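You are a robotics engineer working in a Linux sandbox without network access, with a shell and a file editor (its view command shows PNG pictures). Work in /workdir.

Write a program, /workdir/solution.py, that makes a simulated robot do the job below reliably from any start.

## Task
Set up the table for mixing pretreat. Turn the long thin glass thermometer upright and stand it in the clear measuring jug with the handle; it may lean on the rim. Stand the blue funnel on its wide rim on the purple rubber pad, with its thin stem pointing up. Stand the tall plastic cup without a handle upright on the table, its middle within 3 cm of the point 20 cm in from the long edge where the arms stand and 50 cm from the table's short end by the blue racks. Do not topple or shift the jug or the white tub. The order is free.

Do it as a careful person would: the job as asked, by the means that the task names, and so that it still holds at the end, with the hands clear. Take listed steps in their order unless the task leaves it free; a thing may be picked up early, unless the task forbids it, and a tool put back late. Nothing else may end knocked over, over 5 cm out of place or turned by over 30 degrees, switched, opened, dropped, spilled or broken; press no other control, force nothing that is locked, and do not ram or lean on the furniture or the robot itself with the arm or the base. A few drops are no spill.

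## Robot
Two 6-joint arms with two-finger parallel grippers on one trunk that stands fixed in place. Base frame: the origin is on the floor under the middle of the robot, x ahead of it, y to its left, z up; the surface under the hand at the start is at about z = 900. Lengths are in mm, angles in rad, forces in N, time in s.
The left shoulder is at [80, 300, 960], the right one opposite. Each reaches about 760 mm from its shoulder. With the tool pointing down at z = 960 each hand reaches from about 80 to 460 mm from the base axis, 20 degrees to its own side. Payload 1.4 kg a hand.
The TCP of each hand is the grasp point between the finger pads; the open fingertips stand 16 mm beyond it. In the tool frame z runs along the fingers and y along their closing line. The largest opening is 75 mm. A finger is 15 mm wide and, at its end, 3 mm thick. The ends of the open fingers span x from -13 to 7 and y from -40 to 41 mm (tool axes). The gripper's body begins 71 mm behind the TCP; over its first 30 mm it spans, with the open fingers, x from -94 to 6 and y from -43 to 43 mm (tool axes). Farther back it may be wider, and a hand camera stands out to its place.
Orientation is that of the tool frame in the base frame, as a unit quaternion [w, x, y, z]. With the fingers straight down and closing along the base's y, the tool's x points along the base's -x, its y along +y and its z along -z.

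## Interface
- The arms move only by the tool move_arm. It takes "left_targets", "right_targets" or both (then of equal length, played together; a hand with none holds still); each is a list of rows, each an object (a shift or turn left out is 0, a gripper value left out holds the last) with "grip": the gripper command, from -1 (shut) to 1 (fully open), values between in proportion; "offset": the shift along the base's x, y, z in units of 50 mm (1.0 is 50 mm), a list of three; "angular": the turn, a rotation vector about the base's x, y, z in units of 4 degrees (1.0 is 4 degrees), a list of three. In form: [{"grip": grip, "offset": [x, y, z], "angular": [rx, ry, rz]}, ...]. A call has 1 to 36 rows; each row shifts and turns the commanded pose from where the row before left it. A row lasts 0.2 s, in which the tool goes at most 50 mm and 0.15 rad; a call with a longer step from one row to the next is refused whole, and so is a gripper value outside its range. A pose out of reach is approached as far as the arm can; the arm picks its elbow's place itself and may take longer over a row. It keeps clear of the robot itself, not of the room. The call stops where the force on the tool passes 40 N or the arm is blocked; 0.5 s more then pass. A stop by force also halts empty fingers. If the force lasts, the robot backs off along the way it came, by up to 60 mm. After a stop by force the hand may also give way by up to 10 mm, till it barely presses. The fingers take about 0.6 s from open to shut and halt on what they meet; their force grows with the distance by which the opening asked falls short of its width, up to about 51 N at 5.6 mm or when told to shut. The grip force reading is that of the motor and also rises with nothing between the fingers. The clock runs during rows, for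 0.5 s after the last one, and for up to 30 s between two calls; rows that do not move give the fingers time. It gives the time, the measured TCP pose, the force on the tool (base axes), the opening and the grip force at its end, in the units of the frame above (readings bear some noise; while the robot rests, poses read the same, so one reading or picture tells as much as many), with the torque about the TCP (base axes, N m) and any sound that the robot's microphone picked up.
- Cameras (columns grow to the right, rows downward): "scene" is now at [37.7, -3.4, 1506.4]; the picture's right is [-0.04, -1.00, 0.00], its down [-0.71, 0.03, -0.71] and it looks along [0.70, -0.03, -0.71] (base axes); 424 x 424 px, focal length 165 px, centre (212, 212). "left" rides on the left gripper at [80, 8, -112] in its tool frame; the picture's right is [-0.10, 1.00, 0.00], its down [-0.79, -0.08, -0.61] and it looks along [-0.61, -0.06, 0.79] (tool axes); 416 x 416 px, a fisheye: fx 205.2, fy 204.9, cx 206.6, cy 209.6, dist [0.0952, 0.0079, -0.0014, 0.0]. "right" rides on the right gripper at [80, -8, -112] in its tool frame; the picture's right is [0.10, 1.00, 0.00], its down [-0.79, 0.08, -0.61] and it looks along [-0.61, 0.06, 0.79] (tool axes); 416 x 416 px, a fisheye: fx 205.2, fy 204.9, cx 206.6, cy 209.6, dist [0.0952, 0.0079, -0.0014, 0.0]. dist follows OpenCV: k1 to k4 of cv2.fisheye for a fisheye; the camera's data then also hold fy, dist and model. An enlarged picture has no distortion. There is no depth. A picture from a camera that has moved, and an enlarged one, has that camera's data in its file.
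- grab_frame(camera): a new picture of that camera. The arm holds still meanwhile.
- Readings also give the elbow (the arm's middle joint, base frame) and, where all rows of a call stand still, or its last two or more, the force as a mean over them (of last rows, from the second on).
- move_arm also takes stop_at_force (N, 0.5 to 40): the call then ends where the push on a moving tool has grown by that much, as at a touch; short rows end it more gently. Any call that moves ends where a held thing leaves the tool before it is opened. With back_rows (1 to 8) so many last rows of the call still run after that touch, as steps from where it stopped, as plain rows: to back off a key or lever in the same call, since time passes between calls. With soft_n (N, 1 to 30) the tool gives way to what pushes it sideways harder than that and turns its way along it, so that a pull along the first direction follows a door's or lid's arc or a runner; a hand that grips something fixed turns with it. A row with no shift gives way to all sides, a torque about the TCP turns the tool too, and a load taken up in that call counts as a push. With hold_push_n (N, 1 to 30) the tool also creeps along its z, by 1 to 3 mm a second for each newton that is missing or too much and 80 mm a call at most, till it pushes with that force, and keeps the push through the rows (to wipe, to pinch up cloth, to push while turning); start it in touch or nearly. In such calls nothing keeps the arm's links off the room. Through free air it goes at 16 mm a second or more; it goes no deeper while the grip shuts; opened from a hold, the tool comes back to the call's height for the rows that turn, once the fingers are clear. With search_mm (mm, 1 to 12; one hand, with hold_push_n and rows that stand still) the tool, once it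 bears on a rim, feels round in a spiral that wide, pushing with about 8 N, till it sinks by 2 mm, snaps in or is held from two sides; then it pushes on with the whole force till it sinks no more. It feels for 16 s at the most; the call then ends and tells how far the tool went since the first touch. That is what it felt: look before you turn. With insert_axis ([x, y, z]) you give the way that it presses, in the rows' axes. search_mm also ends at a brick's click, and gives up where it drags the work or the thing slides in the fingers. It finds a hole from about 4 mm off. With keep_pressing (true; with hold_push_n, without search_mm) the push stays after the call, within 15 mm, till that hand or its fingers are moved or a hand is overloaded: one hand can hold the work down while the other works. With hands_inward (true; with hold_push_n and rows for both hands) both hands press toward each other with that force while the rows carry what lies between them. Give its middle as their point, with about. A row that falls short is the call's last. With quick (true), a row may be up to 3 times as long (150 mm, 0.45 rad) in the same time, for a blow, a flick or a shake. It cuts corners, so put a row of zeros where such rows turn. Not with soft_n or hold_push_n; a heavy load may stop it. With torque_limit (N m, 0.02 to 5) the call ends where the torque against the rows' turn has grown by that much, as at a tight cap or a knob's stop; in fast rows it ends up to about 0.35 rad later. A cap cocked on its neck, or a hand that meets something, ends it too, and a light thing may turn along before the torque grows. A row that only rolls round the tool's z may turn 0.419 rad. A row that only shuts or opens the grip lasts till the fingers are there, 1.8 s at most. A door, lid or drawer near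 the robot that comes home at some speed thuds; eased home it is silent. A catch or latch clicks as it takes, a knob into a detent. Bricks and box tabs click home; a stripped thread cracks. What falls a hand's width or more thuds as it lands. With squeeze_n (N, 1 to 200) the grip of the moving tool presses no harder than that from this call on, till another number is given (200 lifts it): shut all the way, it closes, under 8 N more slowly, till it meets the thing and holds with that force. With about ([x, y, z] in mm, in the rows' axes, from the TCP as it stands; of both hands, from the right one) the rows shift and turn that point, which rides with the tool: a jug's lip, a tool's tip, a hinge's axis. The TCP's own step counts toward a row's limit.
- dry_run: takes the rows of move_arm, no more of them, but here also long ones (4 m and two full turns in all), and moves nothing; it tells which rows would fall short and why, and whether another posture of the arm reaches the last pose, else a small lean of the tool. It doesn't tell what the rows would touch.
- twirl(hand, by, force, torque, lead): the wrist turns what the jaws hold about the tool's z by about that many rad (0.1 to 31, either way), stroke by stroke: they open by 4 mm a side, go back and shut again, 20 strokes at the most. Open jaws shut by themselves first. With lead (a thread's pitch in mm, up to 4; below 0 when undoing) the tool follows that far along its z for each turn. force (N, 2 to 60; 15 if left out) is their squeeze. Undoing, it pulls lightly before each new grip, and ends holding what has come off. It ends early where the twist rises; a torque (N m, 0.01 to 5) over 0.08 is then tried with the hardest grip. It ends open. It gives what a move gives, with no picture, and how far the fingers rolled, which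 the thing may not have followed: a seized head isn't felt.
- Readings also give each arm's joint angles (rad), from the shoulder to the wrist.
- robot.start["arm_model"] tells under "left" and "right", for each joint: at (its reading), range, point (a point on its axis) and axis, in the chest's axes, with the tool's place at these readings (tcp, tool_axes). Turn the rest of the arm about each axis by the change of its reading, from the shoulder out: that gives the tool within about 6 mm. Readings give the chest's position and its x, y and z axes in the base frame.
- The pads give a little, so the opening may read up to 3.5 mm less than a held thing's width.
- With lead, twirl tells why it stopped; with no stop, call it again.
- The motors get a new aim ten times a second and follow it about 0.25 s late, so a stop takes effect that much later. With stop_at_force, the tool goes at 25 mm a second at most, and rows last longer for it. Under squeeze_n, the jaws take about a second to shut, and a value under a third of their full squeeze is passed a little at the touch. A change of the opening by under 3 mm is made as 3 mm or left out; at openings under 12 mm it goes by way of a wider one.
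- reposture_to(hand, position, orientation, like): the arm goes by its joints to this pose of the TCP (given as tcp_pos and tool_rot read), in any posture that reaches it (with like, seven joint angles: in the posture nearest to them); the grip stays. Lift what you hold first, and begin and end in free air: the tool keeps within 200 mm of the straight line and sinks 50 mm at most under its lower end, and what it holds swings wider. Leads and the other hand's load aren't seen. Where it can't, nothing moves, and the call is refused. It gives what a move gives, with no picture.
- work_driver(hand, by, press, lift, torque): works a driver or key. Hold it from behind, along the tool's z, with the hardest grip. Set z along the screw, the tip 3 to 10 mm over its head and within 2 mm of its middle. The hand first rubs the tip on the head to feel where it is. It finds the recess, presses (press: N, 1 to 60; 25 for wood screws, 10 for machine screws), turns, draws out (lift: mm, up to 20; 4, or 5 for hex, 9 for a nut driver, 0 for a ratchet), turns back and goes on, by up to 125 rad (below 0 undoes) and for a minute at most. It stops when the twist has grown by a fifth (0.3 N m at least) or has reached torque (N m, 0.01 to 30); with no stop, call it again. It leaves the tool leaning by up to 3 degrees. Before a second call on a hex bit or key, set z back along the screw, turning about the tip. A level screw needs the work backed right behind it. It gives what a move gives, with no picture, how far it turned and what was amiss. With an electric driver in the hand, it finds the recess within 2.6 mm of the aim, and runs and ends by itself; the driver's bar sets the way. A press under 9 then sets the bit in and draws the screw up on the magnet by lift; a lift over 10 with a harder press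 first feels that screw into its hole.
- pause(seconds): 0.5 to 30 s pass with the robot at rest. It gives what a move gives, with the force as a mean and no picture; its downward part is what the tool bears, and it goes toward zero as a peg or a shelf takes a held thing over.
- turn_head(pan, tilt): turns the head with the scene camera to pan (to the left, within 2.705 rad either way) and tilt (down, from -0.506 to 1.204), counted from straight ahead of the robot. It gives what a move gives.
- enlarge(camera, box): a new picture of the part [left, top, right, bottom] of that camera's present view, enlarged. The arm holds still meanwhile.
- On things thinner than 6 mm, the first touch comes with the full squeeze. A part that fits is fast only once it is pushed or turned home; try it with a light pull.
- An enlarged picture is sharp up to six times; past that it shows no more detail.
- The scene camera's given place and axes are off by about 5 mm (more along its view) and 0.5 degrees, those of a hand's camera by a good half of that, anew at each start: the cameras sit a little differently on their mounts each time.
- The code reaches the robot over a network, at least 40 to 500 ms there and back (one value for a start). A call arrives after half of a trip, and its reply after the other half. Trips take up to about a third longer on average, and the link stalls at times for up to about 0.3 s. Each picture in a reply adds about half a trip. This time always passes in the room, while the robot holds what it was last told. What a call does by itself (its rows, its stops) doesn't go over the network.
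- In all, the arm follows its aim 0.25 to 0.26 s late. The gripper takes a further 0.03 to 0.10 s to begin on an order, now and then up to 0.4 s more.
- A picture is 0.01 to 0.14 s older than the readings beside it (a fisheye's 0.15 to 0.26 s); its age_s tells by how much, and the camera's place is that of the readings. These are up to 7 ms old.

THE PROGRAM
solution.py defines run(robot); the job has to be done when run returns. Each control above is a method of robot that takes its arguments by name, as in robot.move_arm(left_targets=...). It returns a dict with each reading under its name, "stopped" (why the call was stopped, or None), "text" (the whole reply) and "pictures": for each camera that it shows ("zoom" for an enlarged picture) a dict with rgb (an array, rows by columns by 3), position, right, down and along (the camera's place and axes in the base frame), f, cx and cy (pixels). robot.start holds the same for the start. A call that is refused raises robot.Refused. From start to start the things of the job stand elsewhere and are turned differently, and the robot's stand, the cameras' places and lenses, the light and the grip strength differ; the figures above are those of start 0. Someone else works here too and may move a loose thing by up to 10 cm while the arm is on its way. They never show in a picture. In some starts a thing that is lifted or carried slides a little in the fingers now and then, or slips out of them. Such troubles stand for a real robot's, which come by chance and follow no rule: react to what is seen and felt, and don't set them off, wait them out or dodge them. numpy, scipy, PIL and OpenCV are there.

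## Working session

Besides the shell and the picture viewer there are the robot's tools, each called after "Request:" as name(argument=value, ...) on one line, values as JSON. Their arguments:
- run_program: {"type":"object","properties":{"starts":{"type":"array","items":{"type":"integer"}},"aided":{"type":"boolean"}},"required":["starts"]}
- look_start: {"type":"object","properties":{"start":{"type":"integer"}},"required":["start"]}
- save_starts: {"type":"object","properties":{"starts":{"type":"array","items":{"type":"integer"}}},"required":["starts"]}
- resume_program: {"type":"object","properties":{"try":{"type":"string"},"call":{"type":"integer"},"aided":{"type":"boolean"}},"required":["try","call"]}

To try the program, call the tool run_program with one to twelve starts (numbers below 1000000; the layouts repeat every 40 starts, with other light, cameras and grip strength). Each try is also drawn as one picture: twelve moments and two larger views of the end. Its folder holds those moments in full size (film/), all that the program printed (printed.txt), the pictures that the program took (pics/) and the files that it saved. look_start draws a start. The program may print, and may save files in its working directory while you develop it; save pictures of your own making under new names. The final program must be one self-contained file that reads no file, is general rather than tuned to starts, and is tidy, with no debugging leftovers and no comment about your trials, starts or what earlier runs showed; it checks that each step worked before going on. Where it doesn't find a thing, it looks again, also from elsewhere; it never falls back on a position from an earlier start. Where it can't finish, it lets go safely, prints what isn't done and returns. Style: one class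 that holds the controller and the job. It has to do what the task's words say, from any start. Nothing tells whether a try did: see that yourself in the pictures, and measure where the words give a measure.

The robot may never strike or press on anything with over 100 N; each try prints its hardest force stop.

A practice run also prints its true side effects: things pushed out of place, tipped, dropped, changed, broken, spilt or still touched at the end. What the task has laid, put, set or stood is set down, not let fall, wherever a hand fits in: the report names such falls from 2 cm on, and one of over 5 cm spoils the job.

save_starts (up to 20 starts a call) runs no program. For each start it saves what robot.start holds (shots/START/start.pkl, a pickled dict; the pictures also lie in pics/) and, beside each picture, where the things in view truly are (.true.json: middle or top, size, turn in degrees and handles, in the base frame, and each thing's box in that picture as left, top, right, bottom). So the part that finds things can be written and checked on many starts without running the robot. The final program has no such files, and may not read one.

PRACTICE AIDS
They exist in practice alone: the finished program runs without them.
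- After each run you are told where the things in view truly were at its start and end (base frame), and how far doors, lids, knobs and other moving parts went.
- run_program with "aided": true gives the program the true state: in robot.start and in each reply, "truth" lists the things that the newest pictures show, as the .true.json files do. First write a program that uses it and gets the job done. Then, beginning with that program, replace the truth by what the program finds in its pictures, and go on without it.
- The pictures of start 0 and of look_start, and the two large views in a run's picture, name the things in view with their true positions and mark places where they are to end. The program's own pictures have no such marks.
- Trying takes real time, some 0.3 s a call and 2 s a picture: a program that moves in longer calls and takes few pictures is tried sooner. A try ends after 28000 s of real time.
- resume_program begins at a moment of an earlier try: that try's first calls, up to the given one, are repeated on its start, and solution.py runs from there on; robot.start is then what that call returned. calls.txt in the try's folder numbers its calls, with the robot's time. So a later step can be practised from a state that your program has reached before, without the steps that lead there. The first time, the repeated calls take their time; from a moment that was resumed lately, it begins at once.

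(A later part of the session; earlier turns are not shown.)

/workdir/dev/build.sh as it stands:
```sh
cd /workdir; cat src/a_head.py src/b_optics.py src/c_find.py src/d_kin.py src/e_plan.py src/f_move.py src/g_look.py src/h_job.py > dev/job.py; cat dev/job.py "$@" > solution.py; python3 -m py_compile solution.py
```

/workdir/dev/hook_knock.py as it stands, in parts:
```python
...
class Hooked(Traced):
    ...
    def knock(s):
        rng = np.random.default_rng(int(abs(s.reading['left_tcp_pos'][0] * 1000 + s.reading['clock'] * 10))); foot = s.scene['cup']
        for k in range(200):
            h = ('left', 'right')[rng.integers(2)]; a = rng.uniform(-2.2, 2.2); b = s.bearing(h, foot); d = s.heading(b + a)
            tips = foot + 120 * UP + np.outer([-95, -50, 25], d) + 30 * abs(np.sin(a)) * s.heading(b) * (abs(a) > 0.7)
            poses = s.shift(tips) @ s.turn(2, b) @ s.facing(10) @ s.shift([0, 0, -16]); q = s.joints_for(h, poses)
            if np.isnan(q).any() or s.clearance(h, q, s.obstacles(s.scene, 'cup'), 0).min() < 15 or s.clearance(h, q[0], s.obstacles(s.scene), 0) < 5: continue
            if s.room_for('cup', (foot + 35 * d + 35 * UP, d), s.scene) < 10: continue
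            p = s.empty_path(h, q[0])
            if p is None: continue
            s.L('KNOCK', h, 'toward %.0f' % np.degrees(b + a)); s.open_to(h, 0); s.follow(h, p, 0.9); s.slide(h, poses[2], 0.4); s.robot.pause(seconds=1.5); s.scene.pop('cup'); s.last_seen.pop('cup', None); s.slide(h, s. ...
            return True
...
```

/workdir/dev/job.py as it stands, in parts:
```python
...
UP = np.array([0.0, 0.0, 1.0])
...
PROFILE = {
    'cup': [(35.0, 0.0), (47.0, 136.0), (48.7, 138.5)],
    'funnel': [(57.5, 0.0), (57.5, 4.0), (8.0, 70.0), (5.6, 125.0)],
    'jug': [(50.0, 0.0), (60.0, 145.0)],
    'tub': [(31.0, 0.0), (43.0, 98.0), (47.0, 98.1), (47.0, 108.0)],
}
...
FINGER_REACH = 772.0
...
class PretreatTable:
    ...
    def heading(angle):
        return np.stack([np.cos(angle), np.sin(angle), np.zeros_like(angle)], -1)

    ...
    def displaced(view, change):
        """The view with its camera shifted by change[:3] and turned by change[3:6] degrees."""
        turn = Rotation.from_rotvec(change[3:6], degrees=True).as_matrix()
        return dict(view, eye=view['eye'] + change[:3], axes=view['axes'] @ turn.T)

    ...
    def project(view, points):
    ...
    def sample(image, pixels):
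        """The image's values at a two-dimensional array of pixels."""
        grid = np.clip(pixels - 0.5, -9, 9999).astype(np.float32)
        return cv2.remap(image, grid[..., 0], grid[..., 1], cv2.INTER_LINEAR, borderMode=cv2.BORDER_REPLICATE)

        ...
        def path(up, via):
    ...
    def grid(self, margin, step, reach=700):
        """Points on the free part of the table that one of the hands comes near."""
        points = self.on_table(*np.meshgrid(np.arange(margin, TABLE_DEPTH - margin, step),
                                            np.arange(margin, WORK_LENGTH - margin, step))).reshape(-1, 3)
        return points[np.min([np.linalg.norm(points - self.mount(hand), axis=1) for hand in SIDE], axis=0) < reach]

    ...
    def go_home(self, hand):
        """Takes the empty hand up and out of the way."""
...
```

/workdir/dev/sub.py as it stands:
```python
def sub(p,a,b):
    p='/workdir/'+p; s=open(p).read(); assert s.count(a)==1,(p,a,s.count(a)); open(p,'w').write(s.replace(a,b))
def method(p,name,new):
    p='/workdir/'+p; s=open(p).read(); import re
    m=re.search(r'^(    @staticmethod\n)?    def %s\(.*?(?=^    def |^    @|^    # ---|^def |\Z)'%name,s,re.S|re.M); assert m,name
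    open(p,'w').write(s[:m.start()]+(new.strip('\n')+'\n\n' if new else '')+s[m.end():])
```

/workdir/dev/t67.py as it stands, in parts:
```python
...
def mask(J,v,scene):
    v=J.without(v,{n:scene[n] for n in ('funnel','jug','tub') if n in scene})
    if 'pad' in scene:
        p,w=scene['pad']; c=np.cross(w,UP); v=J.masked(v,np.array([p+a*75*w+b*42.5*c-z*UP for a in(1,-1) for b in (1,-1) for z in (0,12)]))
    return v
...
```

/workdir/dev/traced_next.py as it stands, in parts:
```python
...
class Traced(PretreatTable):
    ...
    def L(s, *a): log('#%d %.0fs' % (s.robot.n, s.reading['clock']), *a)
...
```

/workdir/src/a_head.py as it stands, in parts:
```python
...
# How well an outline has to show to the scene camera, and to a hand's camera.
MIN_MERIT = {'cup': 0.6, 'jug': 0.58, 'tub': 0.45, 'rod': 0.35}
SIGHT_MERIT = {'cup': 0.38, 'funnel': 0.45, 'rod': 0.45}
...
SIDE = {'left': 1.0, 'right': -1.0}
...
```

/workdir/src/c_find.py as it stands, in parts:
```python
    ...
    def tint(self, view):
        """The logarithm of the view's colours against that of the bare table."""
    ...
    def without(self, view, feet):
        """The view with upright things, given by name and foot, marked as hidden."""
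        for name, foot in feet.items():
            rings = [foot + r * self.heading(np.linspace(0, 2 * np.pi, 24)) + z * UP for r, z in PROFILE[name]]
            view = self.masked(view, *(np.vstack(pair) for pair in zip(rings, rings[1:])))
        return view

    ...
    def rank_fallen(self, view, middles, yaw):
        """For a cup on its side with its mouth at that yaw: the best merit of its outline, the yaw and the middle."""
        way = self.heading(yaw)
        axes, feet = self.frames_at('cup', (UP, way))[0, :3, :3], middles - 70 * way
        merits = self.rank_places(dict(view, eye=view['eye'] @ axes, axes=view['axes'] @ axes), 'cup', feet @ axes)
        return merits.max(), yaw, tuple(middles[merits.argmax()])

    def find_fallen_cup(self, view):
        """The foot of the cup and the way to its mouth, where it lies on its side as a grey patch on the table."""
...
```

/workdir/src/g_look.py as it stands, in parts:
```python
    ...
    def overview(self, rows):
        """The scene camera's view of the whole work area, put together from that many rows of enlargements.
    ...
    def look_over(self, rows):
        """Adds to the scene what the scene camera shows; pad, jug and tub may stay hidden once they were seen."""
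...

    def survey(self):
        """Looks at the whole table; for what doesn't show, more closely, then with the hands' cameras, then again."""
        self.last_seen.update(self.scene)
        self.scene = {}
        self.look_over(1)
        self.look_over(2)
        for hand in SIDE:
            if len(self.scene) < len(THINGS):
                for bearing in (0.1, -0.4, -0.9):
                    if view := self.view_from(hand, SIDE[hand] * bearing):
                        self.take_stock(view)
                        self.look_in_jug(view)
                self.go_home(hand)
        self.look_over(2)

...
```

```bash
cd /workdir && export OMP_NUM_THREADS=1 && python3 - <<'E'
import sys; sys.path.insert(0,'dev')
from sub import *
method('src/c_find.py','find_fallen_cup','''    def find_fallen_cup(self, view):
        """The foot of the cup and the way to its mouth, where it lies on its side as a grey patch on the table."""
        shade = self.tint(view).mean(-1)
        grey = (shade < -0.07) & (shade > -0.9) & ~view['hidden']
        share = cv2.GaussianBlur(grey.astype(np.float32), (0, 0), view['focal'][0] / 45)
        spots = self.grid(10, 2, FINGER_REACH) + PROFILE['cup'][0][0] * UP
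        middles = spots[self.sample(share, self.project(view, spots[:, None]))[:, 0] > 0.7]
        if len(middles) == 0:
            return None
        leads = sorted(self.rank_fallen(view, middles[::5], yaw) for yaw in np.radians(np.arange(0, 360, 3)))[-12:]
        merit, yaw, middle = max(self.rank_fallen(view, middles, lead[1]) for lead in leads)
        self.count = len(middles)
        return merit, (middle - 70 * self.heading(yaw), self.heading(yaw))
''')
E
cat src/a_head.py src/b_optics.py src/c_find.py src/d_kin.py src/e_plan.py src/f_move.py src/g_look.py src/h_job.py > dev/job.py && time python3 dev/t67.py 073 074; sed "s/if 'pad' in scene:/if False:/" dev/t67.py > dev/t68.py; time python3 dev/t68.py 073 074
```

```text
multiprocessing.pool.RemoteTraceback: 
"""
Traceback (most recent call last):
  File "/workdir/dev/t67.py", line 20, in one
    m,pl=J.find_fallen_cup(w); pl=pl or (0*UP,UP); err=np.linalg.norm((pl[0]+70*pl[1]-t['centre'])[:2])
         ~~~~~~~~~~~~~~~~~^^^
  File "/workdir/dev/job.py", line 427, in find_fallen_cup
    middles = spots[self.sample(share, self.project(view, spots[:, None]))[:, 0] > 0.7]
                    ~~~~~~~~~~~^^^^^^^^^^^^^^^^^^^^^^^^^^^^^^^^^^^^^^^^^^^
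  File "/workdir/dev/job.py", line 165, in sample
    return cv2.remap(image, grid[..., 0], grid[..., 1], cv2.INTER_LINEAR, borderMode=cv2.BORDER_REPLICATE)
           ~~~~~~~~~^^^^^^^^^^^^^^^^^^^^^^^^^^^^^^^^^^^^^^^^^^^^^^^^^^^^^^^^^^^^^^^^^^^^^^^^^^^^^^^^^^^^^^
cv2.error: OpenCV(4.12.0) /io/opencv/modules/imgproc/src/imgwarp.cpp:1713: error: (-215:Assertion failed) dst.cols < SHRT_MAX && dst.rows < SHRT_MAX && src.cols < SHRT_MAX && src.rows < SHRT_MAX in function 'remap'

"""

The above exception was the direct cause of the following exception:

Traceback (most recent call last):
  File "/workdir/dev/t67.py", line 25, in <module>
    with Pool(2) as p: R=sum(p.map(one,sorted(sum((glob.glob('runs/%s_*'%a) for a in sys.argv[1:]),[])),1),[])
                             ~~~~~^^^^^^^^^^^^^^^^^^^^^^^^^^^^^^^^^^^^^^^^^^^^^^^^^^^^^^^^^^^^^^^^^^^^^^^^
cv2.error: OpenCV(4.12.0) /io/opencv/modules/imgproc/src/imgwarp.cpp:1713: error: (-215:Assertion failed) dst.cols < SHRT_MAX && dst.rows < SHRT_MAX && src.cols < SHRT_MAX && src.rows < SHRT_MAX in function 'remap'


real	0m2.605s
user	0m4.015s
sys	0m0.491s
multiprocessing.pool.RemoteTraceback: 
"""
Traceback (most recent call last):
  File "/workdir/dev/t68.py", line 20, in one
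    m,pl=J.find_fallen_cup(w); pl=pl or (0*UP,UP); err=np.linalg.norm((pl[0]+70*pl[1]-t['centre'])[:2])
         ~~~~~~~~~~~~~~~~~^^^
  File "/workdir/dev/job.py", line 427, in find_fallen_cup
    middles = spots[self.sample(share, self.project(view, spots[:, None]))[:, 0] > 0.7]
                    ~~~~~~~~~~~^^^^^^^^^^^^^^^^^^^^^^^^^^^^^^^^^^^^^^^^^^^
  File "/workdir/dev/job.py", line 165, in sample
    return cv2.remap(image, grid[..., 0], grid[..., 1], cv2.INTER_LINEAR, borderMode=cv2.BORDER_REPLICATE)
           ~~~~~~~~~^^^^^^^^^^^^^^^^^^^^^^^^^^^^^^^^^^^^^^^^^^^^^^^^^^^^^^^^^^^^^^^^^^^^^^^^^^^^^^^^^^^^^^
cv2.error: OpenCV(4.12.0) /io/opencv/modules/imgproc/src/imgwarp.cpp:1713: error: (-215:Assertion failed) dst.cols < SHRT_MAX && dst.rows < SHRT_MAX && src.cols < SHRT_MAX && src.rows < SHRT_MAX in function 'remap'

"""

The above exception was the direct cause of the following exception:

Traceback (most recent call last):
  File "/workdir/dev/t68.py", line 25, in <module>
    with Pool(2) as p: R=sum(p.map(one,sorted(sum((glob.glob('runs/%s_*'%a) for a in sys.argv[1:]),[])),1),[])
                             ~~~~~^^^^^^^^^^^^^^^^^^^^^^^^^^^^^^^^^^^^^^^^^^^^^^^^^^^^^^^^^^^^^^^^^^^^^^^^
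cv2.error: OpenCV(4.12.0) /io/opencv/modules/imgproc/src/imgwarp.cpp:1713: error: (-215:Assertion failed) dst.cols < SHRT_MAX && dst.rows < SHRT_MAX && src.cols < SHRT_MAX && src.rows < SHRT_MAX in function 'remap'


real	0m2.584s
user	0m3.957s
sys	0m0.601s
```

```bash
cd /workdir && export OMP_NUM_THREADS=1 && python3 - <<'E'
import sys; sys.path.insert(0,'dev')
from sub import *
method('src/c_find.py','find_fallen_cup','''    def find_fallen_cup(self, view):
        """The foot of the cup and the way to its mouth, where it lies on its side as a grey patch on the table."""
        shade = self.tint(view).mean(-1)
        grey = (shade < -0.07) & (shade > -0.9) & ~view['hidden']
        share = cv2.GaussianBlur(grey.astype(np.float32), (0, 0), view['focal'][0] / 45)
        spots = self.grid(10, 5, FINGER_REACH) + PROFILE['cup'][0][0] * UP
        middles = spots[self.sample(share, self.project(view, spots[:, None]))[:, 0] > 0.7]
        if len(middles) == 0:
            return None
        leads = sorted(self.rank_fallen(view, middles, yaw) for yaw in np.radians(np.arange(0, 360, 3)))[-15:]
        nudges = itertools.product((-1.7, 0, 1.7), (-1.7, 0, 1.7), (0,))
        merit, yaw, middle = max(self.rank_fallen(view, middles + nudge, lead[1]) for nudge in nudges for lead in leads)
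        self.count = len(middles)
        return merit, (middle - 70 * self.heading(yaw), self.heading(yaw))
''')
E
cat src/a_head.py src/b_optics.py src/c_find.py src/d_kin.py src/e_plan.py src/f_move.py src/g_look.py src/h_job.py > dev/job.py && time python3 dev/t67.py 073 074; sed "s/if 'pad' in scene:/if False:/" dev/t67.py > dev/t68.py; time python3 dev/t68.py 073 074; sed -n 225,233p src/d_kin.py
```

```text
073_start1 #50 LYING up 0.41 fallen 0.85 err 5 n2406 yaw -108
073_start1 #105 LYING up 0.38 fallen 0.66 err 9 n2203 yaw 90
073_start1 #163 LYING up 0.39 fallen 0.79 err 6 n2362 yaw -78
073_start4 #50 LYING up 0.43 fallen 0.87 err 5 n2997 yaw 111
073_start4 #103 LYING up 0.43 fallen 0.76 err 4 n3605 yaw -63
074_start0 #90 LYING up 0.45 fallen 0.68 err 1 n3943 yaw -54
074_start15 #112 LYING up 0.57 fallen 0.64 err 1 n3347 yaw 45
074_start15 #150 LYING up 0.57 fallen 0.55 err 2 n4098 yaw -99
074_start8 #92 LYING up 0.43 fallen 0.64 err 5 n2494 yaw -54
27 ['neg 0.53 329 -323', 'neg 0.49 471 -437', 'neg 0.46 665 217', 'neg 0.46 626 121', 'neg 0.44 681 208', 'neg 0.44 675 220', 'neg 0.44 665 217', 'neg 0.44 665 217']
073_start1 #50 LYING up 0.41 fallen 0.85 err 5 n2463 yaw -108
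073_start1 #105 LYING up 0.38 fallen 0.66 err 9 n2273 yaw 90
073_start1 #163 LYING up 0.39 fallen 0.79 err 6 n2433 yaw -78
073_start4 #50 LYING up 0.43 fallen 0.87 err 5 n2926 yaw 111
073_start4 #103 LYING up 0.43 fallen 0.75 err 4 n3614 yaw -63
074_start0 #90 LYING up 0.45 fallen 0.68 err 1 n3918 yaw -54
074_start15 #112 LYING up 0.57 fallen 0.64 err 1 n3282 yaw 45
074_start15 #150 LYING up 0.57 fallen 0.55 err 2 n4076 yaw -99
074_start8 #92 LYING up 0.43 fallen 0.64 err 5 n2459 yaw -54
27 ['neg 0.53 329 -323', 'neg 0.49 471 -437', 'neg 0.46 665 217', 'neg 0.46 626 121', 'neg 0.44 681 208', 'neg 0.44 675 220', 'neg 0.44 665 217', 'neg 0.44 665 217']
        paths = (path(up, via) for up in (0, 13, 25, 50, 80, 125, 150) for via in [None, *vias[:50]])
        return self.clearest(hand, paths, cylinders, 10, load)

    def grid(self, margin, step, reach=700):
        """Points on the free part of the table that one of the hands comes near."""
        points = self.on_table(*np.meshgrid(np.arange(margin, TABLE_DEPTH - margin, step),
                                            np.arange(margin, WORK_LENGTH - margin, step))).reshape(-1, 3)
        return points[np.min([np.linalg.norm(points - self.mount(hand), axis=1) for hand in SIDE], axis=0) < reach]

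real	2m29.023s
user	4m47.998s
sys	0m3.629s

real	2m29.562s
user	4m48.816s
sys	0m3.962s
```

```bash
cd /workdir && export OMP_NUM_THREADS=1 && python3 - <<'E'
import sys; sys.path.insert(0,'dev')
from sub import *
sub('src/c_find.py','''        self.count = len(middles)
        return merit, (middle - 70 * self.heading(yaw), self.heading(yaw))
''','''        return (middle - 70 * self.heading(yaw), self.heading(yaw)) if merit > MIN_MERIT['fallen cup'] else None
''')
sub('src/a_head.py',"""MIN_MERIT = {'cup': 0.6, 'jug'""","""MIN_MERIT = {'cup': 0.6, 'fallen cup': 0.56, 'jug'""")
sub('src/g_look.py','''    def survey(self):
''','''    def look_for_fallen_cup(self):
        """Adds the cup to a scene that has lost it, if it lies on its side."""
        if 'cup' in self.last_seen and 'cup' not in self.scene:
            feet = {name: foot for name, foot in self.scene.items() if name in PROFILE}
            if place := self.find_fallen_cup(self.without(self.displaced(self.overview(1), self.head_error), feet)):
                self.scene['cup'] = place

    def survey(self):
''')
sub('src/g_look.py','''        self.look_over(2)
        for hand in SIDE:''','''        self.look_over(2)
        self.look_for_fallen_cup()
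        for hand in SIDE:''')
for f in ('dev/hook_lay.py','dev/hook_knock.py'):
    s=open(f).read()
    a=s.index('    def find_fallen_cup'); b=s.index('    def survey')
    s=s[:a]+'''    def rank_fallen(s, *a):
        r = super().rank_fallen(*a); s.top = max(s.top, r); return r
    def find_fallen_cup(s, v):
        s.top = (-1, 0, (0, 0, 0)); r = super().find_fallen_cup(v); s.L('  fallen %.2f' % s.top[0], np.array(s.top[2]), 'yaw %.0f' % np.degrees(s.top[1])); return r
'''+s[b:]
    s=s.replace("s.go_home(h); s.scene['cup'] = foot","s.go_home(h); s.scene['cup'] = foot")
    open(f,'w').write(s)
E
sed -n 1,130p src/e_plan.py; sed -n 200,368p src/e_plan.py
```

```text
    # ------------------------------------------------------------------ grips
    # A grip is the tool's pose in the thing's own frame; each comes with a cost that is low for a sure one.

    def facing(self, tilt):
        """The tool pointing along x and down by that many degrees, closing sideways, its camera underneath."""
        return self.turn(1, np.radians(90.0 + tilt))

    def cup_grips(self):
        """The cup is wider than the jaws open, so it is pinched by its wall, one finger inside the rim."""
        for side, tilt in itertools.product((1, -1), (15, 18, 22, 26, 32, 40, 50, 60, 70)):
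            slope = np.tan(np.radians(tilt))
            depth = min(17.0, 30 * slope)
            corner = [(depth / slope - min(depth * slope, 13)) / 2, 0, -depth]
            wall = self.shift([0, side * 47.3, 140]) @ self.turn(0, -side * np.radians(5))
            pose = wall @ self.shift(corner) @ self.facing(tilt) @ self.shift([-6.5, 0, -16])
            yield pose, (17 - depth) ** 2 / 8 + abs(tilt - 45) / 60

    def funnel_grips(self):
        """The funnel is taken by its stem."""
        for tilt, short in itertools.product((0, 4, 8, 14, 22, 32, 45, 60, 75), (2, 9)):
            height = 106 + max(0, 10 - tilt)
            pose = self.shift([0, 0, height]) @ self.facing(tilt) @ self.shift([0, 0, -short])
            yield pose, abs(tilt - 30) / 30 + (short / 4) ** 2

    def rod_grips(self):
        """The thermometer is taken from above, with the fingertips down on the table."""
        choices = (45, 90, 150, 205, 230, 255), (40, 50, 62, 75, 90, 103), (-8, 0, 8), (0, np.pi)
        for at, tilt, lean, flip in itertools.product(*choices):
            sine, cosine = np.sin(np.radians(tilt)), np.cos(np.radians(tilt))
            beyond = 16 - (ROD_RADIUS - 0.5 - 6.5 * abs(cosine)) / sine
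            pose = (self.shift([at, 0, 0]) @ self.turn(0, np.radians(lean)) @ self.turn(2, flip)
                    @ self.facing(tilt) @ self.shift([0, 0, -beyond]))
            yield pose, ((tilt - 90) / 25) ** 2 + abs(lean) / 6 + ((at - 190) / 75) ** 2

    def swung(self, grip, angle):
        """The grip once the thermometer's bulb has swung that far away from the hand, about the jaws' closing line."""
        return grip @ self.shift([0, 0, 12]) @ self.turn(1, np.sign(grip[1, 1]) * angle) @ self.shift([0, 0, -12])

    def frames_at(self, name, place):
        """The frames that a thing can be given at a place on the table; a turned thing can face any way."""
        if not isinstance(place, tuple):
            return self.shift(place) @ self.turn(2, np.radians(np.arange(-120.0, 121.0, 5.0)))
        frame = self.shift(place[0]) @ self.turn(2, np.arctan2(place[1][1], place[1][0]))
        if name == 'rod':
            return frame[None]
        return frame @ self.turn(1, np.pi / 2 - CUP_TAPER) @ self.turn(2, np.radians(np.arange(0.0, 360.0, 7.5)))

    def frames_in_jug(self, jug):
        """The frames of the thermometer standing in the jug, leaning a little toward the nearest part of the rim."""
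        toward, spin = (a.ravel() for a in np.meshgrid(np.arange(8) * np.pi / 4, np.arange(24) * np.pi / 12))
        return (self.shift(jug + JUG_FLOOR * UP) @ self.turn(2, toward) @ self.shift([ROD_OFF_MIDDLE, 0, 0])
                @ self.turn(1, ROD_LEAN - np.pi / 2) @ self.turn(0, spin))

    def approach(self, name, hand, pose, grip):
        """Where the open hand waits before it takes a thing at that pose, and where it goes after letting go."""
        if name == 'cup':
            return pose @ self.shift(28 * grip[..., 2, :3] - 14 * UP)
        if name == 'funnel':
            return self.shift(6 * UP) @ pose @ self.shift([0, 0, -42])
        return self.drawn_back(hand, pose, 40, 10)

    def lifted(self, name, hand, pose):
        return self.drawn_back(hand, pose, CARRY_LIFT[name], 0.4 * CARRY_LIFT[name])

    def key_poses(self, name, hand, frames, grips, in_jug):
        """The tool at a thing, with the fingers withdrawn from it, and with the thing lifted."""
        at = frames @ grips
        if in_jug:
            inward = -ROD_OFF_MIDDLE * self.unit(frames[..., :3, 0] * [1, 1, 0])
            return at, at @ self.shift([0, 0, -85]), self.shift(inward + OVER_JUG * UP) @ at
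        return at, self.approach(name, hand, at, grips), self.lifted(name, hand, at)

    def effort(self, hand, q, cylinders, opening):
        """The cost of each series of postures (q by step, series and joint); inf where the arm lacks reach or room."""
        costs, reached = np.full(q.shape[1], np.inf), ~np.isnan(q).any((0, 2))
        q = q[:, reached]
        gap = self.clearance(hand, q, cylinders, opening).min(0)
        strain = self.strain(q).max(0).sum(-1)
        twist = np.maximum(0.8 - q[0, :, 2], 0) + q[0, :, 4] ** 2 + 0.1 * q[0, :, 5] ** 2
        costs[reached] = np.where(gap > 6, (np.maximum(30 - gap, 0) / 12) ** 2 + strain + twist, np.inf)
        return costs

    def rate(self, name, hand, frames, grips, cylinders, in_jug=False):
        """For each grip, the cost of using it in the best of the frames (inf if in none), and that frame."""
        costs, poses = np.full((len(grips), len(frames)), np.inf), frames @ grips[:, None]
        usable = ~np.isnan(self.joints_for(hand, poses)[..., 0])
        if name == 'rod' and not in_jug:        # it may overhang, but the fingertips need the table under them
            usable &= self.edge_gap((poses @ self.shift([0, 0, 16]))[..., :3, 3]) > 4
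        if name == 'cup':                       # no finger fits under one that lies
            usable &= poses[..., 2, 3] > TABLE_Z + 40
        g, f = np.nonzero(usable)
        q = np.stack([self.joints_for(hand, pose) for pose in self.key_poses(name, hand, frames[f], grips[g], in_jug)])
        costs[g, f] = self.effort(hand, q, cylinders, OPENING[name])
        return costs.min(1), frames[costs.argmin(1)]

    # ------------------------------------------------------------------ planning
    # A transfer names a thing, a hand, a grip, the thing's frames 'from' and 'to', and its new place.
    # A place is a foot on the table; for the thermometer, the pad and a cup on its side it is a point and a direction.

    def room_for(self, name, place, scene, *skip):
        """How much room a thing has at a place on the table."""
        balls = self.body_balls(name)
        centres = self.apply(self.frames_at(name, place)[0], balls[:, :3])
        to_edge = np.inf if 'pad' in skip else self.edge_gap(centres).min()
        return min(self.gaps(centres, balls[:, 3], self.obstacles(scene, name, *skip)), to_edge)

    def destination(self, name, scene):
        """Where a thing is to end, or None while that place is taken."""
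        if name == 'rod':
            return (scene['jug'], UP) if 'jug' in scene else None
        if name == 'funnel':
            free = 'pad' in scene and self.room_for(name, scene['pad'][0], scene, 'pad') > 0
            return scene['pad'][0] if free else None
        spot = self.on_table(SPOT_IN, SPOT_ALONG)
        nearby = [spot] + list(spot + 12 * self.heading(np.arange(8) * np.pi / 4))
        return next((place for place in nearby if self.room_for(name, place, scene) > 10), None)

    def stopovers(self, name, scene):
        """Free places where a thing can be set down for a new grip or for the other hand, the handiest first."""
        if name == 'rod':
            ways = self.heading(np.arange(12) * np.pi / 6)
            places = [(p + ROD_RADIUS * UP - 200 * way, way) for p in self.grid(60, 60) for way in ways]
            costs = [np.linalg.norm(held - self.mount('right')) + 0.5 * np.linalg.norm(held - self.mount('left'))
                     - 80 * way @ self.heading(self.bearing('right', held))
                     for held, way in ((end + 220 * way, way) for end, way in places)]
        else:
            places = self.grid(85, 45)
            costs = [sum(abs(np.linalg.norm(p - self.mount(hand)) - 520) for hand in SIDE)
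                     + 0.3 * np.linalg.norm(p - self.origin(scene[name])) for p in places]
        order = np.argsort(costs + 75 * np.array([self.brink(name, place) for place in places]))
            return np.inf
        rise = 0.0 if in_jug else np.ptp(self.tool_pose(hand, path)[:, 2, 3])
        return rise / 40 + (name == 'cup') * (rise / 25) ** 2

    def route(self, name, scene, target, place):
        """The cost of bringing a thing to a rated site, directly or by way of a stopover, and the first transfer."""
        source, best = self.site(name, scene[name], scene), (np.inf, None)
        for direct in self.transfers(name, source, target, place):
            if direct['cost'] < best[0]:
                best = min(best, (direct['cost'] + self.toll(direct, scene), direct), key=lambda route: route[0])
        ends_reached = all(any(np.isfinite(site[hand][0]).any() for hand in SIDE) for site in (source, target))
        if best[0] < STOPOVER_COST + 3 or not ends_reached:
            return best
        routes = []
        for stop in itertools.islice(self.stopovers(name, scene), 60):
            middle, repeats = self.site(name, stop, scene), sum(np.allclose(stop, used) for used in self.laid[name])
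            extra = STOPOVER_COST + self.brink(name, stop) + 4 * repeats
            legs = zip(self.transfers(name, source, middle, stop), self.transfers(name, middle, target, place)[:1])
            routes += [(first['cost'] + second['cost'] + extra, first, second) for first, second in legs]
            if len(routes) > 8:
                break
        for cost, first, second in sorted(routes, key=lambda route: route[0])[:4]:
            if cost < best[0]:
                cost += self.toll(first, scene)
            if cost < best[0]:
                cost += self.toll(second, {**scene, name: first['place']})
            if cost < best[0]:
                best = cost, first
        return best

    def best_order(self, names, scene, known):
        """The cost of the best order in which to place these things (100 for each left out), and its first transfer."""
        if names not in known:
            options = [(100.0 * len(names), None)]
            for name in names:
                place = self.destination(name, scene)
                if place is None:
                    continue
                cost, first = self.route(name, scene, self.site(name, place, scene), place)
                if np.isfinite(cost):
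                    rest = tuple(n for n in names if n != name)
                    after = self.best_order(rest, {**scene, name: place}, known)[0]
                    options.append((cost + after + 0.5 * len(rest) * (name == 'rod'), first))
            known[names] = min(options, key=lambda option: option[0])
        return known[names]

    def next_transfer(self, names):
        """The transfer to make now, or None.

        Where things are in the way, it makes do with less room round the jug, or sets one aside, even a placed one.
        """
        options = [self.best_order(names, self.scene, {})]
        if options[0][0] >= 100 and self.handle is None and 'jug' in self.scene:
            self.handle = self.find_handle(self.view_round(self.scene['jug'], 150, 145), self.scene['jug'])
            return self.next_transfer(names)
        for name in (*names, *(name for name in ('cup', 'funnel') if self.is_done(name))):
            if min(cost for cost, _ in options) < 100:
                break
            source = self.site(name, self.scene[name], self.scene)
            places = list(itertools.islice(self.stopovers(name, self.scene), 120))
            asides = (t for place in places[::8]
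                      for t in self.transfers(name, source, self.site(name, place, self.scene), place)[:1])
            unplaced = names if name in names else (*names, name)
            for first in itertools.islice((t for t in asides if np.isfinite(self.toll(t, self.scene))), 5):
                after = self.best_order(unplaced, {**self.scene, name: first['place']}, {})[0]
                options.append((first['cost'] + STOPOVER_COST + after, first))
                if after < 100:
                    break
        return min(options, key=lambda option: option[0])[1]

    def descents(self, hand, grip, swing):
        """Ways to lay down a thermometer that has swung in the fingers: its frame, its last grip and the joint angles.

        It comes down aslant on its bulb, so that the table turns it back in the fingers.
        """
        cylinders, balls, shares = self.obstacles(self.scene, 'rod'), self.body_balls('rod'), np.linspace(1, 0, 7)
        ways = self.turn(2, np.arange(24) * np.pi / 12) @ self.shift([-200, 0, ROD_RADIUS])
        frames = np.concatenate(self.shift(self.grid(40, 40))[:, None] @ ways)
        centres = self.apply(frames, balls[:, :3])
        rooms = np.minimum(self.gaps(centres, balls[:, 3], cylinders), self.edge_gap(centres).min(1))
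        frames, rooms, options = frames[rooms > 15], rooms[rooms > 15], []
        for slope, rest in itertools.product(np.radians((10, 25, 45)), np.radians((0, 15))):
            grips = self.swung(grip, rest + shares * (swing - rest))
            poses = frames @ (self.shift(np.outer(35 * shares, UP)) @ self.turn(1, -slope * shares) @ grips)[:, None]
            q = self.joints_for(hand, np.concatenate([poses, self.approach('rod', hand, poses[-1:], grip)]))
            costs = self.effort(hand, q, cylinders, OPENING['rod']) + np.maximum(60 - rooms, 0) / 15
            options += [(costs[k], frames[k], grips[-1], q[:-1, k]) for k in costs.argsort()[:2] if costs[k] < np.inf]
        return [option[1:] for option in sorted(options, key=lambda option: option[0])]

    def sweep_poses(self, name, hand, side, slant, overlap):
        """Poses of shut fingers that come beside a thing and push it sideways and nearer; and where it ends."""
        (radius, height), foot, stroke = SWEPT_AT[name], self.scene[name], 2.0 * overlap - 14
        drawn = overlap - 0.8 * stroke
        track = np.array([(-60, -16), (overlap, -10), (overlap, 1), (drawn, stroke), (drawn - 60, stroke - 20)])
        frame = self.shift(foot) @ self.turn(2, self.bearing(hand, foot) + side * slant)
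        tips = self.shift(np.c_[track[:, 0], side * (track[:, 1] - radius), np.full(len(track), height)])
        poses = frame @ tips @ self.facing(5) @ self.turn(2, side * np.pi / 2) @ self.shift([-7, 0, -16])
        return poses, self.apply(frame, stroke * np.array([[-0.33, side, 0]]))[0]

    def best_sweep(self, name, hand, sides):
        """The sweep that brings a thing the most nearer and leaves it room, with a calm arm if possible; or None."""
        cylinders, foot, options = self.obstacles(self.scene, name), self.scene[name], []
        for side, slant, overlap in itertools.product(sides, np.radians(np.arange(-9, 20, 3)), range(14, 46, 2)):
            poses, place = self.sweep_poses(name, hand, side, slant, overlap)
            q = self.joints_for(hand, poses)
            if not np.isnan(q).any() and self.clearance(hand, q, cylinders, 0).min() > 8:
                room = min(self.room_for(name, p, self.scene) for p in (place, (foot + place) / 2))
                gain = np.linalg.norm(foot - self.mount(hand)) - np.linalg.norm(place - self.mount(hand))
                if room > 10 and gain > 2:
                    worth = gain * min(room + 20, 70) / (1 + self.brink(name, place))
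                    worth *= 1.0 if (q - self.play[hand])[:, 2].min() > CALM_ELBOW else 0.5
                    options.append({'worth': worth, 'name': name, 'hand': hand, 'side': side, 'poses': poses})
        return max(options, key=lambda sweep: sweep['worth'], default=None)

    def far_ones(self, names, margin):
        """Those of these things that stand too far off for a sure grip, by more than the margin."""
        return tuple(name for name in names if name in FAR and not self.lies(name, self.scene[name])
                     and self.remoteness(self.scene[name])[0] > FAR[name] + margin)

    def next_sweep(self, names):
        """A sweep for one of these things that stands too far off, or None."""
        for name in self.far_ones(names, 0):
            distance, hand = self.remoteness(self.scene[name])
            sweep = self.best_sweep(name, hand, (1, -1)) if distance < self.sweep_limit[name] else None
            if sweep is not None:
                return sweep
        return None

    def rakes(self, name, hand):
        """Ways for the level thermometer to slide in slanted behind a thing, draw it nearer and back off.

        Gives the thermometer's frames on the way, a cost that falls with the gain, and where the thing ends.
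        """
        (radius, height), foot = SWEPT_AT[name], self.scene[name]
        scene = {other: place for other, place in self.scene.items() if other != 'rod'}
        balls, cylinders = self.body_balls('rod'), self.obstacles(scene, name, 'rod')
        ends = [self.turn(2, np.pi), self.shift([-ROD_LENGTH, 0, 0])]
        for side, slant, stroke in itertools.product((1, -1), np.radians((25, 35, 45, 55)), (50, 90, 130)):
            frame, drawn = self.shift(foot) @ self.turn(2, self.bearing(hand, foot) + side * slant), 0.27 * stroke
            tips = np.array([(-70, -35), (45, -35), (45, -5), (45 - drawn, stroke - 5), (25 - drawn, stroke - 40)])
            track = frame @ self.shift(np.c_[tips[:, 0], side * (tips[:, 1] - radius), np.full(len(tips), height)])
            passed = np.array([(-drawn, stroke, 0), (0, stroke, 0), (-drawn / 2, stroke / 2, 0)])
            places = self.apply(frame, passed * [1, side, 1])
            room = min(self.room_for(name, place, scene, 'rod') for place in places)
            if room > 12 and self.gaps(self.apply(track @ ends[0], balls[:, :3]), balls[:, 3], cylinders).min() > 25:
                cost = (max(self.remoteness(places[0])[0] - FAR[name], -20) / 12 + max(40 - room, 0) / 10
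                        + 2 * self.brink(name, places[0]))
                for end, spin in itertools.product(ends, np.radians((-90, -75, -60, 60, 75, 90))):
                    yield track @ end @ self.turn(0, spin), cost, places[0]

    def rate_rakes(self, name, hand, grips):
        """For each grip on the thermometer, the cost of the best rake (inf if there is none), and that rake."""
        rakes, costs = list(self.rakes(name, hand)), [np.full(len(grips), np.inf)]
        cylinders = self.obstacles(self.scene, 'rod')
        for track, cost, _ in rakes:
            costs.append(cost + self.effort(hand, self.joints_for(hand, track[:, None] @ grips), cylinders, 10))
        return np.min(costs, 0), [[None, *rakes][k] for k in np.argmin(costs, 0)]

    def next_rake(self, names):
        """A transfer in which the thermometer rakes one of these things nearer, or is laid ready for that; or None."""
        for name in names:
            target = {hand: self.rate_rakes(name, hand, self.grips['rod']) for hand in SIDE}
            first = self.route('rod', self.scene, target, None)[1]
            if first is not None and first['place'] is None:
                return {**first, 'raked': name, 'place': self.scene['rod'], 'to': first['from']}
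            if first is not None:
                return first
        return None
```

```bash
cd /workdir && sh dev/build.sh dev/trace.py dev/hook_knock.py && awk 'length>120' src/*.py
```

```text
(no output)
```

Request:
run_program(starts=[2,5,6,7,9,11], aided=true)

```text
start 2: the program ran to its end; ended at 825 s after 504 calls; force stops 0; side effects: none; picture: runs/075_start2/film.png
truly, at the start (base frame, mm): lab thermometer middle [666.0, -251.0, 905.0], turned 178.0 degrees; measuring jug middle [452.0, -507.0, 972.0], turned -53.0 degrees; funnel middle [681.0, -100.0, 962.0], turned 97.0 degrees; rubber pad middle [541.0, 85.0, 906.0], turned 104.0 degrees; plastic cup middle [815.0, 185.0, 970.0], turned 56.0 degrees; white table far end top [680.0, -220.0, 900.0], turned 0.0 degrees; white ink tub middle [920.0, -127.0, 954.0], turned 86.0 degrees; sleeve hoop middle [427.0, -804.0, 989.0], turned -16.0 degrees; sleeve hoop middle [443.0, -810.0, 974.0], turned 0.0 degrees
truly, at the end (base frame, mm): lab thermometer middle [666.0, -251.0, 905.0], turned 178.0 degrees; measuring jug middle [452.0, -507.0, 972.0], turned -53.0 degrees; funnel middle [681.0, -100.0, 962.0], turned 97.0 degrees; rubber pad middle [541.0, 85.0, 906.0], turned 104.0 degrees; plastic cup middle [508.0, -204.0, 970.0], turned 21.0 degrees; white table far end top [680.0, -220.0, 900.0], turned 0.0 degrees; white ink tub middle [920.0, -127.0, 954.0], turned 86.0 degrees
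Not done: the funnel does not stand on the pad; the thermometer does not stand in the jug

start 5: the program ran to its end; ended at 349 s after 179 calls; force stops 0; side effects: none; picture: runs/075_start5/film.png
truly, at the start (base frame, mm): lab thermometer middle [418.0, -108.0, 905.0], turned 126.0 degrees; measuring jug middle [482.0, -472.0, 972.0], turned -61.0 degrees; funnel middle [616.0, -36.0, 962.0], turned 59.0 degrees; rubber pad middle [471.0, 150.0, 906.0], turned -93.0 degrees; plastic cup middle [651.0, 136.0, 970.0], turned -76.0 degrees; white table far end top [730.0, -270.0, 900.0], turned 0.0 degrees; white ink tub middle [823.0, 131.0, 954.0], turned -24.0 degrees
truly, at the end (base frame, mm): lab thermometer middle [418.0, -108.0, 905.0], turned 126.0 degrees; measuring jug middle [482.0, -472.0, 972.0], turned -61.0 degrees; funnel middle [616.0, -36.0, 962.0], turned 59.0 degrees; rubber pad middle [471.0, 150.0, 906.0], turned -93.0 degrees; plastic cup middle [566.0, -246.0, 970.0], turned -123.0 degrees; white ink tub middle [823.0, 131.0, 954.0], turned -24.0 degrees
Not done: the funnel does not stand on the pad; the thermometer does not stand in the jug

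start 6: the program ran to its end; ended at 42 s after 25 calls; force stops 0; side effects: none; picture: runs/075_start6/film.png
truly, at the start (base frame, mm): lab thermometer middle [596.0, -27.0, 905.0], turned 74.0 degrees; measuring jug middle [588.0, -383.0, 972.0], turned 30.0 degrees; funnel middle [749.0, -37.0, 962.0], turned -91.0 degrees; rubber pad middle [523.0, 258.0, 906.0], turned -151.0 degrees; plastic cup middle [692.0, 328.0, 970.0], turned -132.0 degrees; white table far end top [830.0, -70.0, 900.0], turned 0.0 degrees; white ink tub middle [991.0, 206.0, 954.0], turned 52.0 degrees; sleeve hoop middle [577.0, -654.0, 989.0], turned -16.0 degrees; sleeve hoop middle [593.0, -660.0, 974.0], turned 0.0 degrees
truly, at the end (base frame, mm): lab thermometer middle [596.0, -27.0, 905.0], turned 74.0 degrees; measuring jug middle [588.0, -383.0, 972.0], turned 30.0 degrees; funnel middle [749.0, -37.0, 962.0], turned -91.0 degrees; rubber pad middle [523.0, 258.0, 906.0], turned -151.0 degrees; plastic cup middle [692.0, 328.0, 970.0], turned -132.0 degrees; white table far end top [830.0, -70.0, 900.0], turned 0.0 degrees; white ink tub middle [991.0, 206.0, 954.0], turned 52.0 degrees
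Not done: the cup does not stand on its spot; the funnel does not stand on the pad; the thermometer does not stand in the jug

start 7: the program ran to its end; ended at 244 s after 143 calls; force stops 0; side effects: plastic cup tipped; picture: runs/075_start7/film.png
truly, at the start (base frame, mm): lab thermometer middle [446.0, 36.0, 905.0], turned 100.0 degrees; measuring jug middle [455.0, -291.0, 972.0], turned 15.0 degrees; funnel middle [656.0, -71.0, 962.0], turned 132.0 degrees; rubber pad middle [453.0, 295.0, 906.0], turned -178.0 degrees; plastic cup middle [612.0, 260.0, 970.0], turned -65.0 degrees; white table far end top [730.0, 30.0, 900.0], turned 0.0 degrees; white ink tub middle [846.0, 202.0, 954.0], turned -139.0 degrees; sleeve hoop middle [477.0, -554.0, 989.0], turned -16.0 degrees; sleeve hoop middle [493.0, -560.0, 974.0], turned 0.0 degrees; bar clamp middle [372.0, -754.0, 791.0], turned 0.0 degrees; clamp jaw middle [309.0, -754.0, 774.0], slid to 0.5 (shut 0.0, open -105.0); clamp trigger middle [237.0, -754.0, 691.0], turned to -0.0 degrees (shut 0.0, open 24.0); sleeve platen middle [523.0, -759.0, 941.0], turned 0.0 degrees
truly, at the end (base frame, mm): lab thermometer middle [446.0, 36.0, 905.0], turned 100.0 degrees; measuring jug middle [455.0, -291.0, 972.0], turned 15.0 degrees; funnel middle [656.0, -71.0, 962.0], turned 132.0 degrees; rubber pad middle [453.0, 295.0, 906.0], turned -178.0 degrees; plastic cup middle [629.0, 108.0, 941.0], turned -55.0 degrees; white table far end top [730.0, 30.0, 900.0], turned 0.0 degrees; white ink tub middle [846.0, 202.0, 954.0], turned -139.0 degrees; bar clamp middle [372.0, -754.0, 791.0], turned 0.0 degrees; sleeve hoop middle [477.0, -554.0, 989.0], turned -16.0 degrees
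truly, parts that move: clamp jaw slides from 0 (shut) to -105 (open) mm: 0.5 at the start, 0.5 to 0.5 on the way, 0.5 at the end; clamp trigger turns from 0 (shut) to 24 (open) degrees: -0 at the start, -0 to -0 on the way, -0 at the end
Not done: the cup does not stand on its spot; the funnel does not stand on the pad; the thermometer does not stand in the jug

start 9: the program ran to its end; ended at 263 s after 145 calls; force stops 0; side effects: plastic cup tipped; picture: runs/075_start9/film.png
truly, at the start (base frame, mm): lab thermometer middle [470.0, 1.0, 905.0], turned -102.0 degrees; measuring jug middle [481.0, -322.0, 972.0], turned -30.0 degrees; funnel middle [599.0, 7.0, 962.0], turned 96.0 degrees; rubber pad middle [501.0, 227.0, 906.0], turned 18.0 degrees; plastic cup middle [715.0, 173.0, 970.0], turned -13.0 degrees; white table far end top [730.0, -170.0, 900.0], turned 0.0 degrees; white ink tub middle [933.0, 44.0, 954.0], turned 141.0 degrees
truly, at the end (base frame, mm): lab thermometer middle [470.0, 1.0, 905.0], turned -102.0 degrees; measuring jug middle [481.0, -322.0, 972.0], turned -30.0 degrees; funnel middle [599.0, 7.0, 962.0], turned 96.0 degrees; rubber pad middle [501.0, 227.0, 906.0], turned 18.0 degrees; plastic cup middle [643.0, -93.0, 941.0], turned -52.0 degrees; white table far end top [730.0, -170.0, 900.0], turned 0.0 degrees; white ink tub middle [933.0, 44.0, 954.0], turned 141.0 degrees
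Not done: the cup does not stand on its spot; the funnel does not stand on the pad; the thermometer does not stand in the jug

start 11: the program ran to its end; ended at 43 s after 23 calls; force stops 0; side effects: none; picture: runs/075_start11/film.png
truly, at the start (base frame, mm): lab thermometer middle [431.0, 5.0, 905.0], turned 88.0 degrees; measuring jug middle [377.0, -337.0, 972.0], turned 18.0 degrees; funnel middle [597.0, -20.0, 962.0], turned 96.0 degrees; rubber pad middle [397.0, 258.0, 906.0], turned 79.0 degrees; plastic cup middle [643.0, 285.0, 970.0], turned -94.0 degrees; white table far end top [680.0, -20.0, 900.0], turned 0.0 degrees; white ink tub middle [687.0, 140.0, 954.0], turned 62.0 degrees; sleeve hoop middle [427.0, -604.0, 989.0], turned -16.0 degrees; sleeve hoop middle [443.0, -610.0, 974.0], turned 0.0 degrees; bar clamp middle [322.0, -804.0, 791.0], turned 0.0 degrees; sleeve platen middle [473.0, -809.0, 941.0], turned 0.0 degrees; lid middle [687.0, 140.0, 1006.0], turned 62.0 degrees
truly, at the end (base frame, mm): lab thermometer middle [431.0, 5.0, 905.0], turned 88.0 degrees; measuring jug middle [377.0, -337.0, 972.0], turned 18.0 degrees; funnel middle [597.0, -20.0, 962.0], turned 96.0 degrees; rubber pad middle [397.0, 258.0, 906.0], turned 79.0 degrees; plastic cup middle [643.0, 285.0, 970.0], turned -94.0 degrees; white table far end top [680.0, -20.0, 900.0], turned 0.0 degrees; white ink tub middle [687.0, 140.0, 954.0], turned 62.0 degrees; sleeve hoop middle [427.0, -604.0, 989.0], turned -16.0 degrees; bar clamp middle [322.0, -804.0, 791.0], turned 0.0 degrees; sleeve hoop middle [443.0, -610.0, 974.0], turned 0.0 degrees
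Not done: the cup does not stand on its spot; the funnel does not stand on the pad; the thermometer does not stand in the jug
```

```bash
cd /workdir && for s in 2 5 7 9; do echo "== $s"; grep -E "KNOCK|fallen|MAKE|PRINT|  cup " runs/075_start$s/log.txt | cut -c1-200; done
```

```text
== 2
#22 39s   cup TRUE [815.0, 185.0, 970.0] y56.0 t0 z[900.0, 1040.0]
#36 69s   cup TRUE [805.0, 153.0, 970.0] y71.0 t0 z[900.0, 1040.0]
#50 100s   cup TRUE [790.0, 112.0, 970.0] y89.0 t0 z[900.0, 1040.0]
#64 131s   cup TRUE [769.0, 74.0, 970.0] y108.0 t0 z[900.0, 1040.0]
#78 164s   cup TRUE [770.0, 121.0, 970.0] y83.0 t0 z[900.0, 1040.0]
#92 196s   cup TRUE [737.0, 71.0, 970.0] y114.0 t0 z[900.0, 1040.0]
#106 230s   cup TRUE [732.0, 144.0, 970.0] y66.0 t0 z[900.0, 1040.0]
#106 230s MAKE cup left cost 3.4 tilt 22 [  0.2 -47.3 139.9] to [ 498.  -186.8  900. ]
#188 340s   cup TRUE [500.0, -196.0, 970.0] y31.0 t0 z[900.0, 1040.0]
#188 340s KNOCK right toward 94
#211 358s   fallen 0.74 [ 502.9 -103.8  935. ] yaw 87
#211 358s   cup TRUE [504.0, -108.0, 941.0] y1.0 t84 z[868.0, 1015.0]
#211 358s MAKE cup left cost 1.2 tilt 26 [ -0.1 -47.1 138.2] to [ 498.  -186.8  900. ]
#293 497s   cup TRUE [504.0, -195.0, 970.0] y-18.0 t0 z[900.0, 1040.0]
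#293 497s KNOCK left toward -128
#328 535s   fallen 0.65 [ 449.8 -282.2  935. ] yaw 237
#360 586s   cup TRUE [455.0, -281.0, 941.0] y-28.0 t84 z[878.0, 1005.0]
#360 586s MAKE cup right cost 3.8 tilt 40 [ -4.4 -47.1 138.3] to [ 498.  -186.8  900. ]
#400 660s   cup TRUE [509.0, -190.0, 970.0] y86.0 t0 z[900.0, 1040.0]
#400 660s KNOCK right toward 124
#423 683s   fallen 0.75 [511.1 -80.5 935. ] yaw 87
#423 683s   cup TRUE [512.0, -85.0, 941.0] y23.0 t84 z[877.0, 1006.0]
#423 683s MAKE cup left cost 1.2 tilt 26 [ -0.1 -47.1 138.2] to [ 498.  -186.8  900. ]
#504 824s   cup TRUE [508.0, -204.0, 970.0] y21.0 t0 z[900.0, 1040.0]
PRINT Not done: the funnel does not stand on the pad; the thermometer does not stand in the jug
== 5
#24 46s   cup TRUE [651.0, 136.0, 970.0] y-76.0 t0 z[900.0, 1040.0]
#24 46s MAKE cup left cost 0.2 tilt 32 [ -1.8  47.  137. ] to [614.2 119.  900. ]
#48 89s   cup TRUE [612.0, 122.0, 970.0] y-87.0 t0 z[900.0, 1040.0]
#48 89s MAKE cup right cost 4.2 tilt 22 [  0.2  47.3 139.9] to [ 559.9 -250.8  900. ]
#78 151s   cup TRUE [558.0, -249.0, 970.0] y-124.0 t0 z[900.0, 1040.0]
#78 151s KNOCK right toward -38
#88 174s   cup TRUE [586.0, -284.0, 970.0] y-138.0 t0 z[900.0, 1040.0]
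#88 174s MAKE cup right cost 0.1 tilt 40 [ -4.4  47.1 138.3] to [ 559.9 -250.8  900. ]
#111 215s   cup TRUE [567.0, -249.0, 970.0] y-132.0 t0 z[900.0, 1040.0]
#111 215s KNOCK right toward 35
#121 237s   cup TRUE [626.0, -203.0, 970.0] y-124.0 t0 z[900.0, 1040.0]
#121 237s MAKE cup right cost 0.1 tilt 40 [ -4.4  47.1 138.3] to [ 559.9 -250.8  900. ]
#147 284s   cup TRUE [560.0, -246.0, 970.0] y-128.0 t0 z[900.0, 1040.0]
#147 284s KNOCK right toward -13
#157 307s   cup TRUE [517.0, -301.0, 970.0] y-128.0 t0 z[900.0, 1040.0]
#157 307s MAKE cup right cost 0.1 tilt 40 [ -4.4  47.1 138.3] to [ 559.9 -250.8  900. ]
#179 347s   cup TRUE [566.0, -246.0, 970.0] y-123.0 t0 z[900.0, 1040.0]
PRINT Not done: the funnel does not stand on the pad; the thermometer does not stand in the jug
== 7
#24 40s   cup TRUE [612.0, 260.0, 970.0] y-65.0 t0 z[900.0, 1040.0]
#24 40s MAKE cup left cost 0.1 tilt 40 [ -4.4  47.1 138.3] to [553.1  48.8 900. ]
#49 81s   cup TRUE [548.0, 49.0, 970.0] y-88.0 t0 z[900.0, 1040.0]
#49 81s KNOCK left toward 4
#59 103s   cup TRUE [617.0, 56.0, 970.0] y-81.0 t0 z[900.0, 1040.0]
#59 103s MAKE cup left cost 0.2 tilt 32 [ -1.8 -47.  137. ] to [553.1  48.8 900. ]
#85 147s   cup TRUE [550.0, 41.0, 970.0] y-86.0 t0 z[900.0, 1040.0]
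#85 147s KNOCK left toward -1
#95 169s   cup TRUE [619.0, 44.0, 970.0] y-79.0 t0 z[900.0, 1040.0]
#95 169s MAKE cup left cost 0.2 tilt 32 [ -1.8 -47.  137. ] to [553.1  48.8 900. ]
#119 210s   cup TRUE [550.0, 44.0, 970.0] y-85.0 t0 z[900.0, 1040.0]
#119 210s KNOCK left toward 41
#142 233s   fallen 0.70 [631.5 110.4 935. ] yaw 39
#142 233s   cup TRUE [629.0, 108.0, 941.0] y-55.0 t84 z[868.0, 1015.0]
PRINT Not done: the cup does not stand on its spot; the funnel does not stand on the pad; the thermometer does not stand in the jug
== 9
#24 42s   cup TRUE [715.0, 173.0, 970.0] y-13.0 t0 z[900.0, 1040.0]
#24 42s MAKE cup left cost 1.1 tilt 26 [ -0.1  47.1 138.2] to [ 551.1 -148.   900. ]
#49 93s   cup TRUE [553.0, -149.0, 970.0] y-53.0 t0 z[900.0, 1040.0]
#49 93s KNOCK left toward -42
#59 118s   cup TRUE [601.0, -201.0, 970.0] y-66.0 t0 z[900.0, 1040.0]
#59 118s MAKE cup right cost 0.2 tilt 40 [ -4.4  47.1 138.3] to [ 551.1 -148.   900. ]
#86 160s   cup TRUE [554.0, -148.0, 970.0] y-41.0 t0 z[900.0, 1040.0]
#86 160s KNOCK left toward -28
#96 184s   cup TRUE [615.0, -186.0, 970.0] y-47.0 t0 z[900.0, 1040.0]
#96 184s MAKE cup right cost 0.2 tilt 40 [ -4.4  47.1 138.3] to [ 551.1 -148.   900. ]
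#121 226s   cup TRUE [552.0, -149.0, 970.0] y-27.0 t0 z[900.0, 1040.0]
#121 226s KNOCK left toward 11
#144 251s   fallen 0.71 [644.5 -89.8 935. ] yaw 33
#144 251s   cup TRUE [643.0, -93.0, 941.0] y-52.0 t84 z[868.0, 1015.0]
PRINT Not done: the cup does not stand on its spot; the funnel does not stand on the pad; the thermometer does not stand in the jug
```

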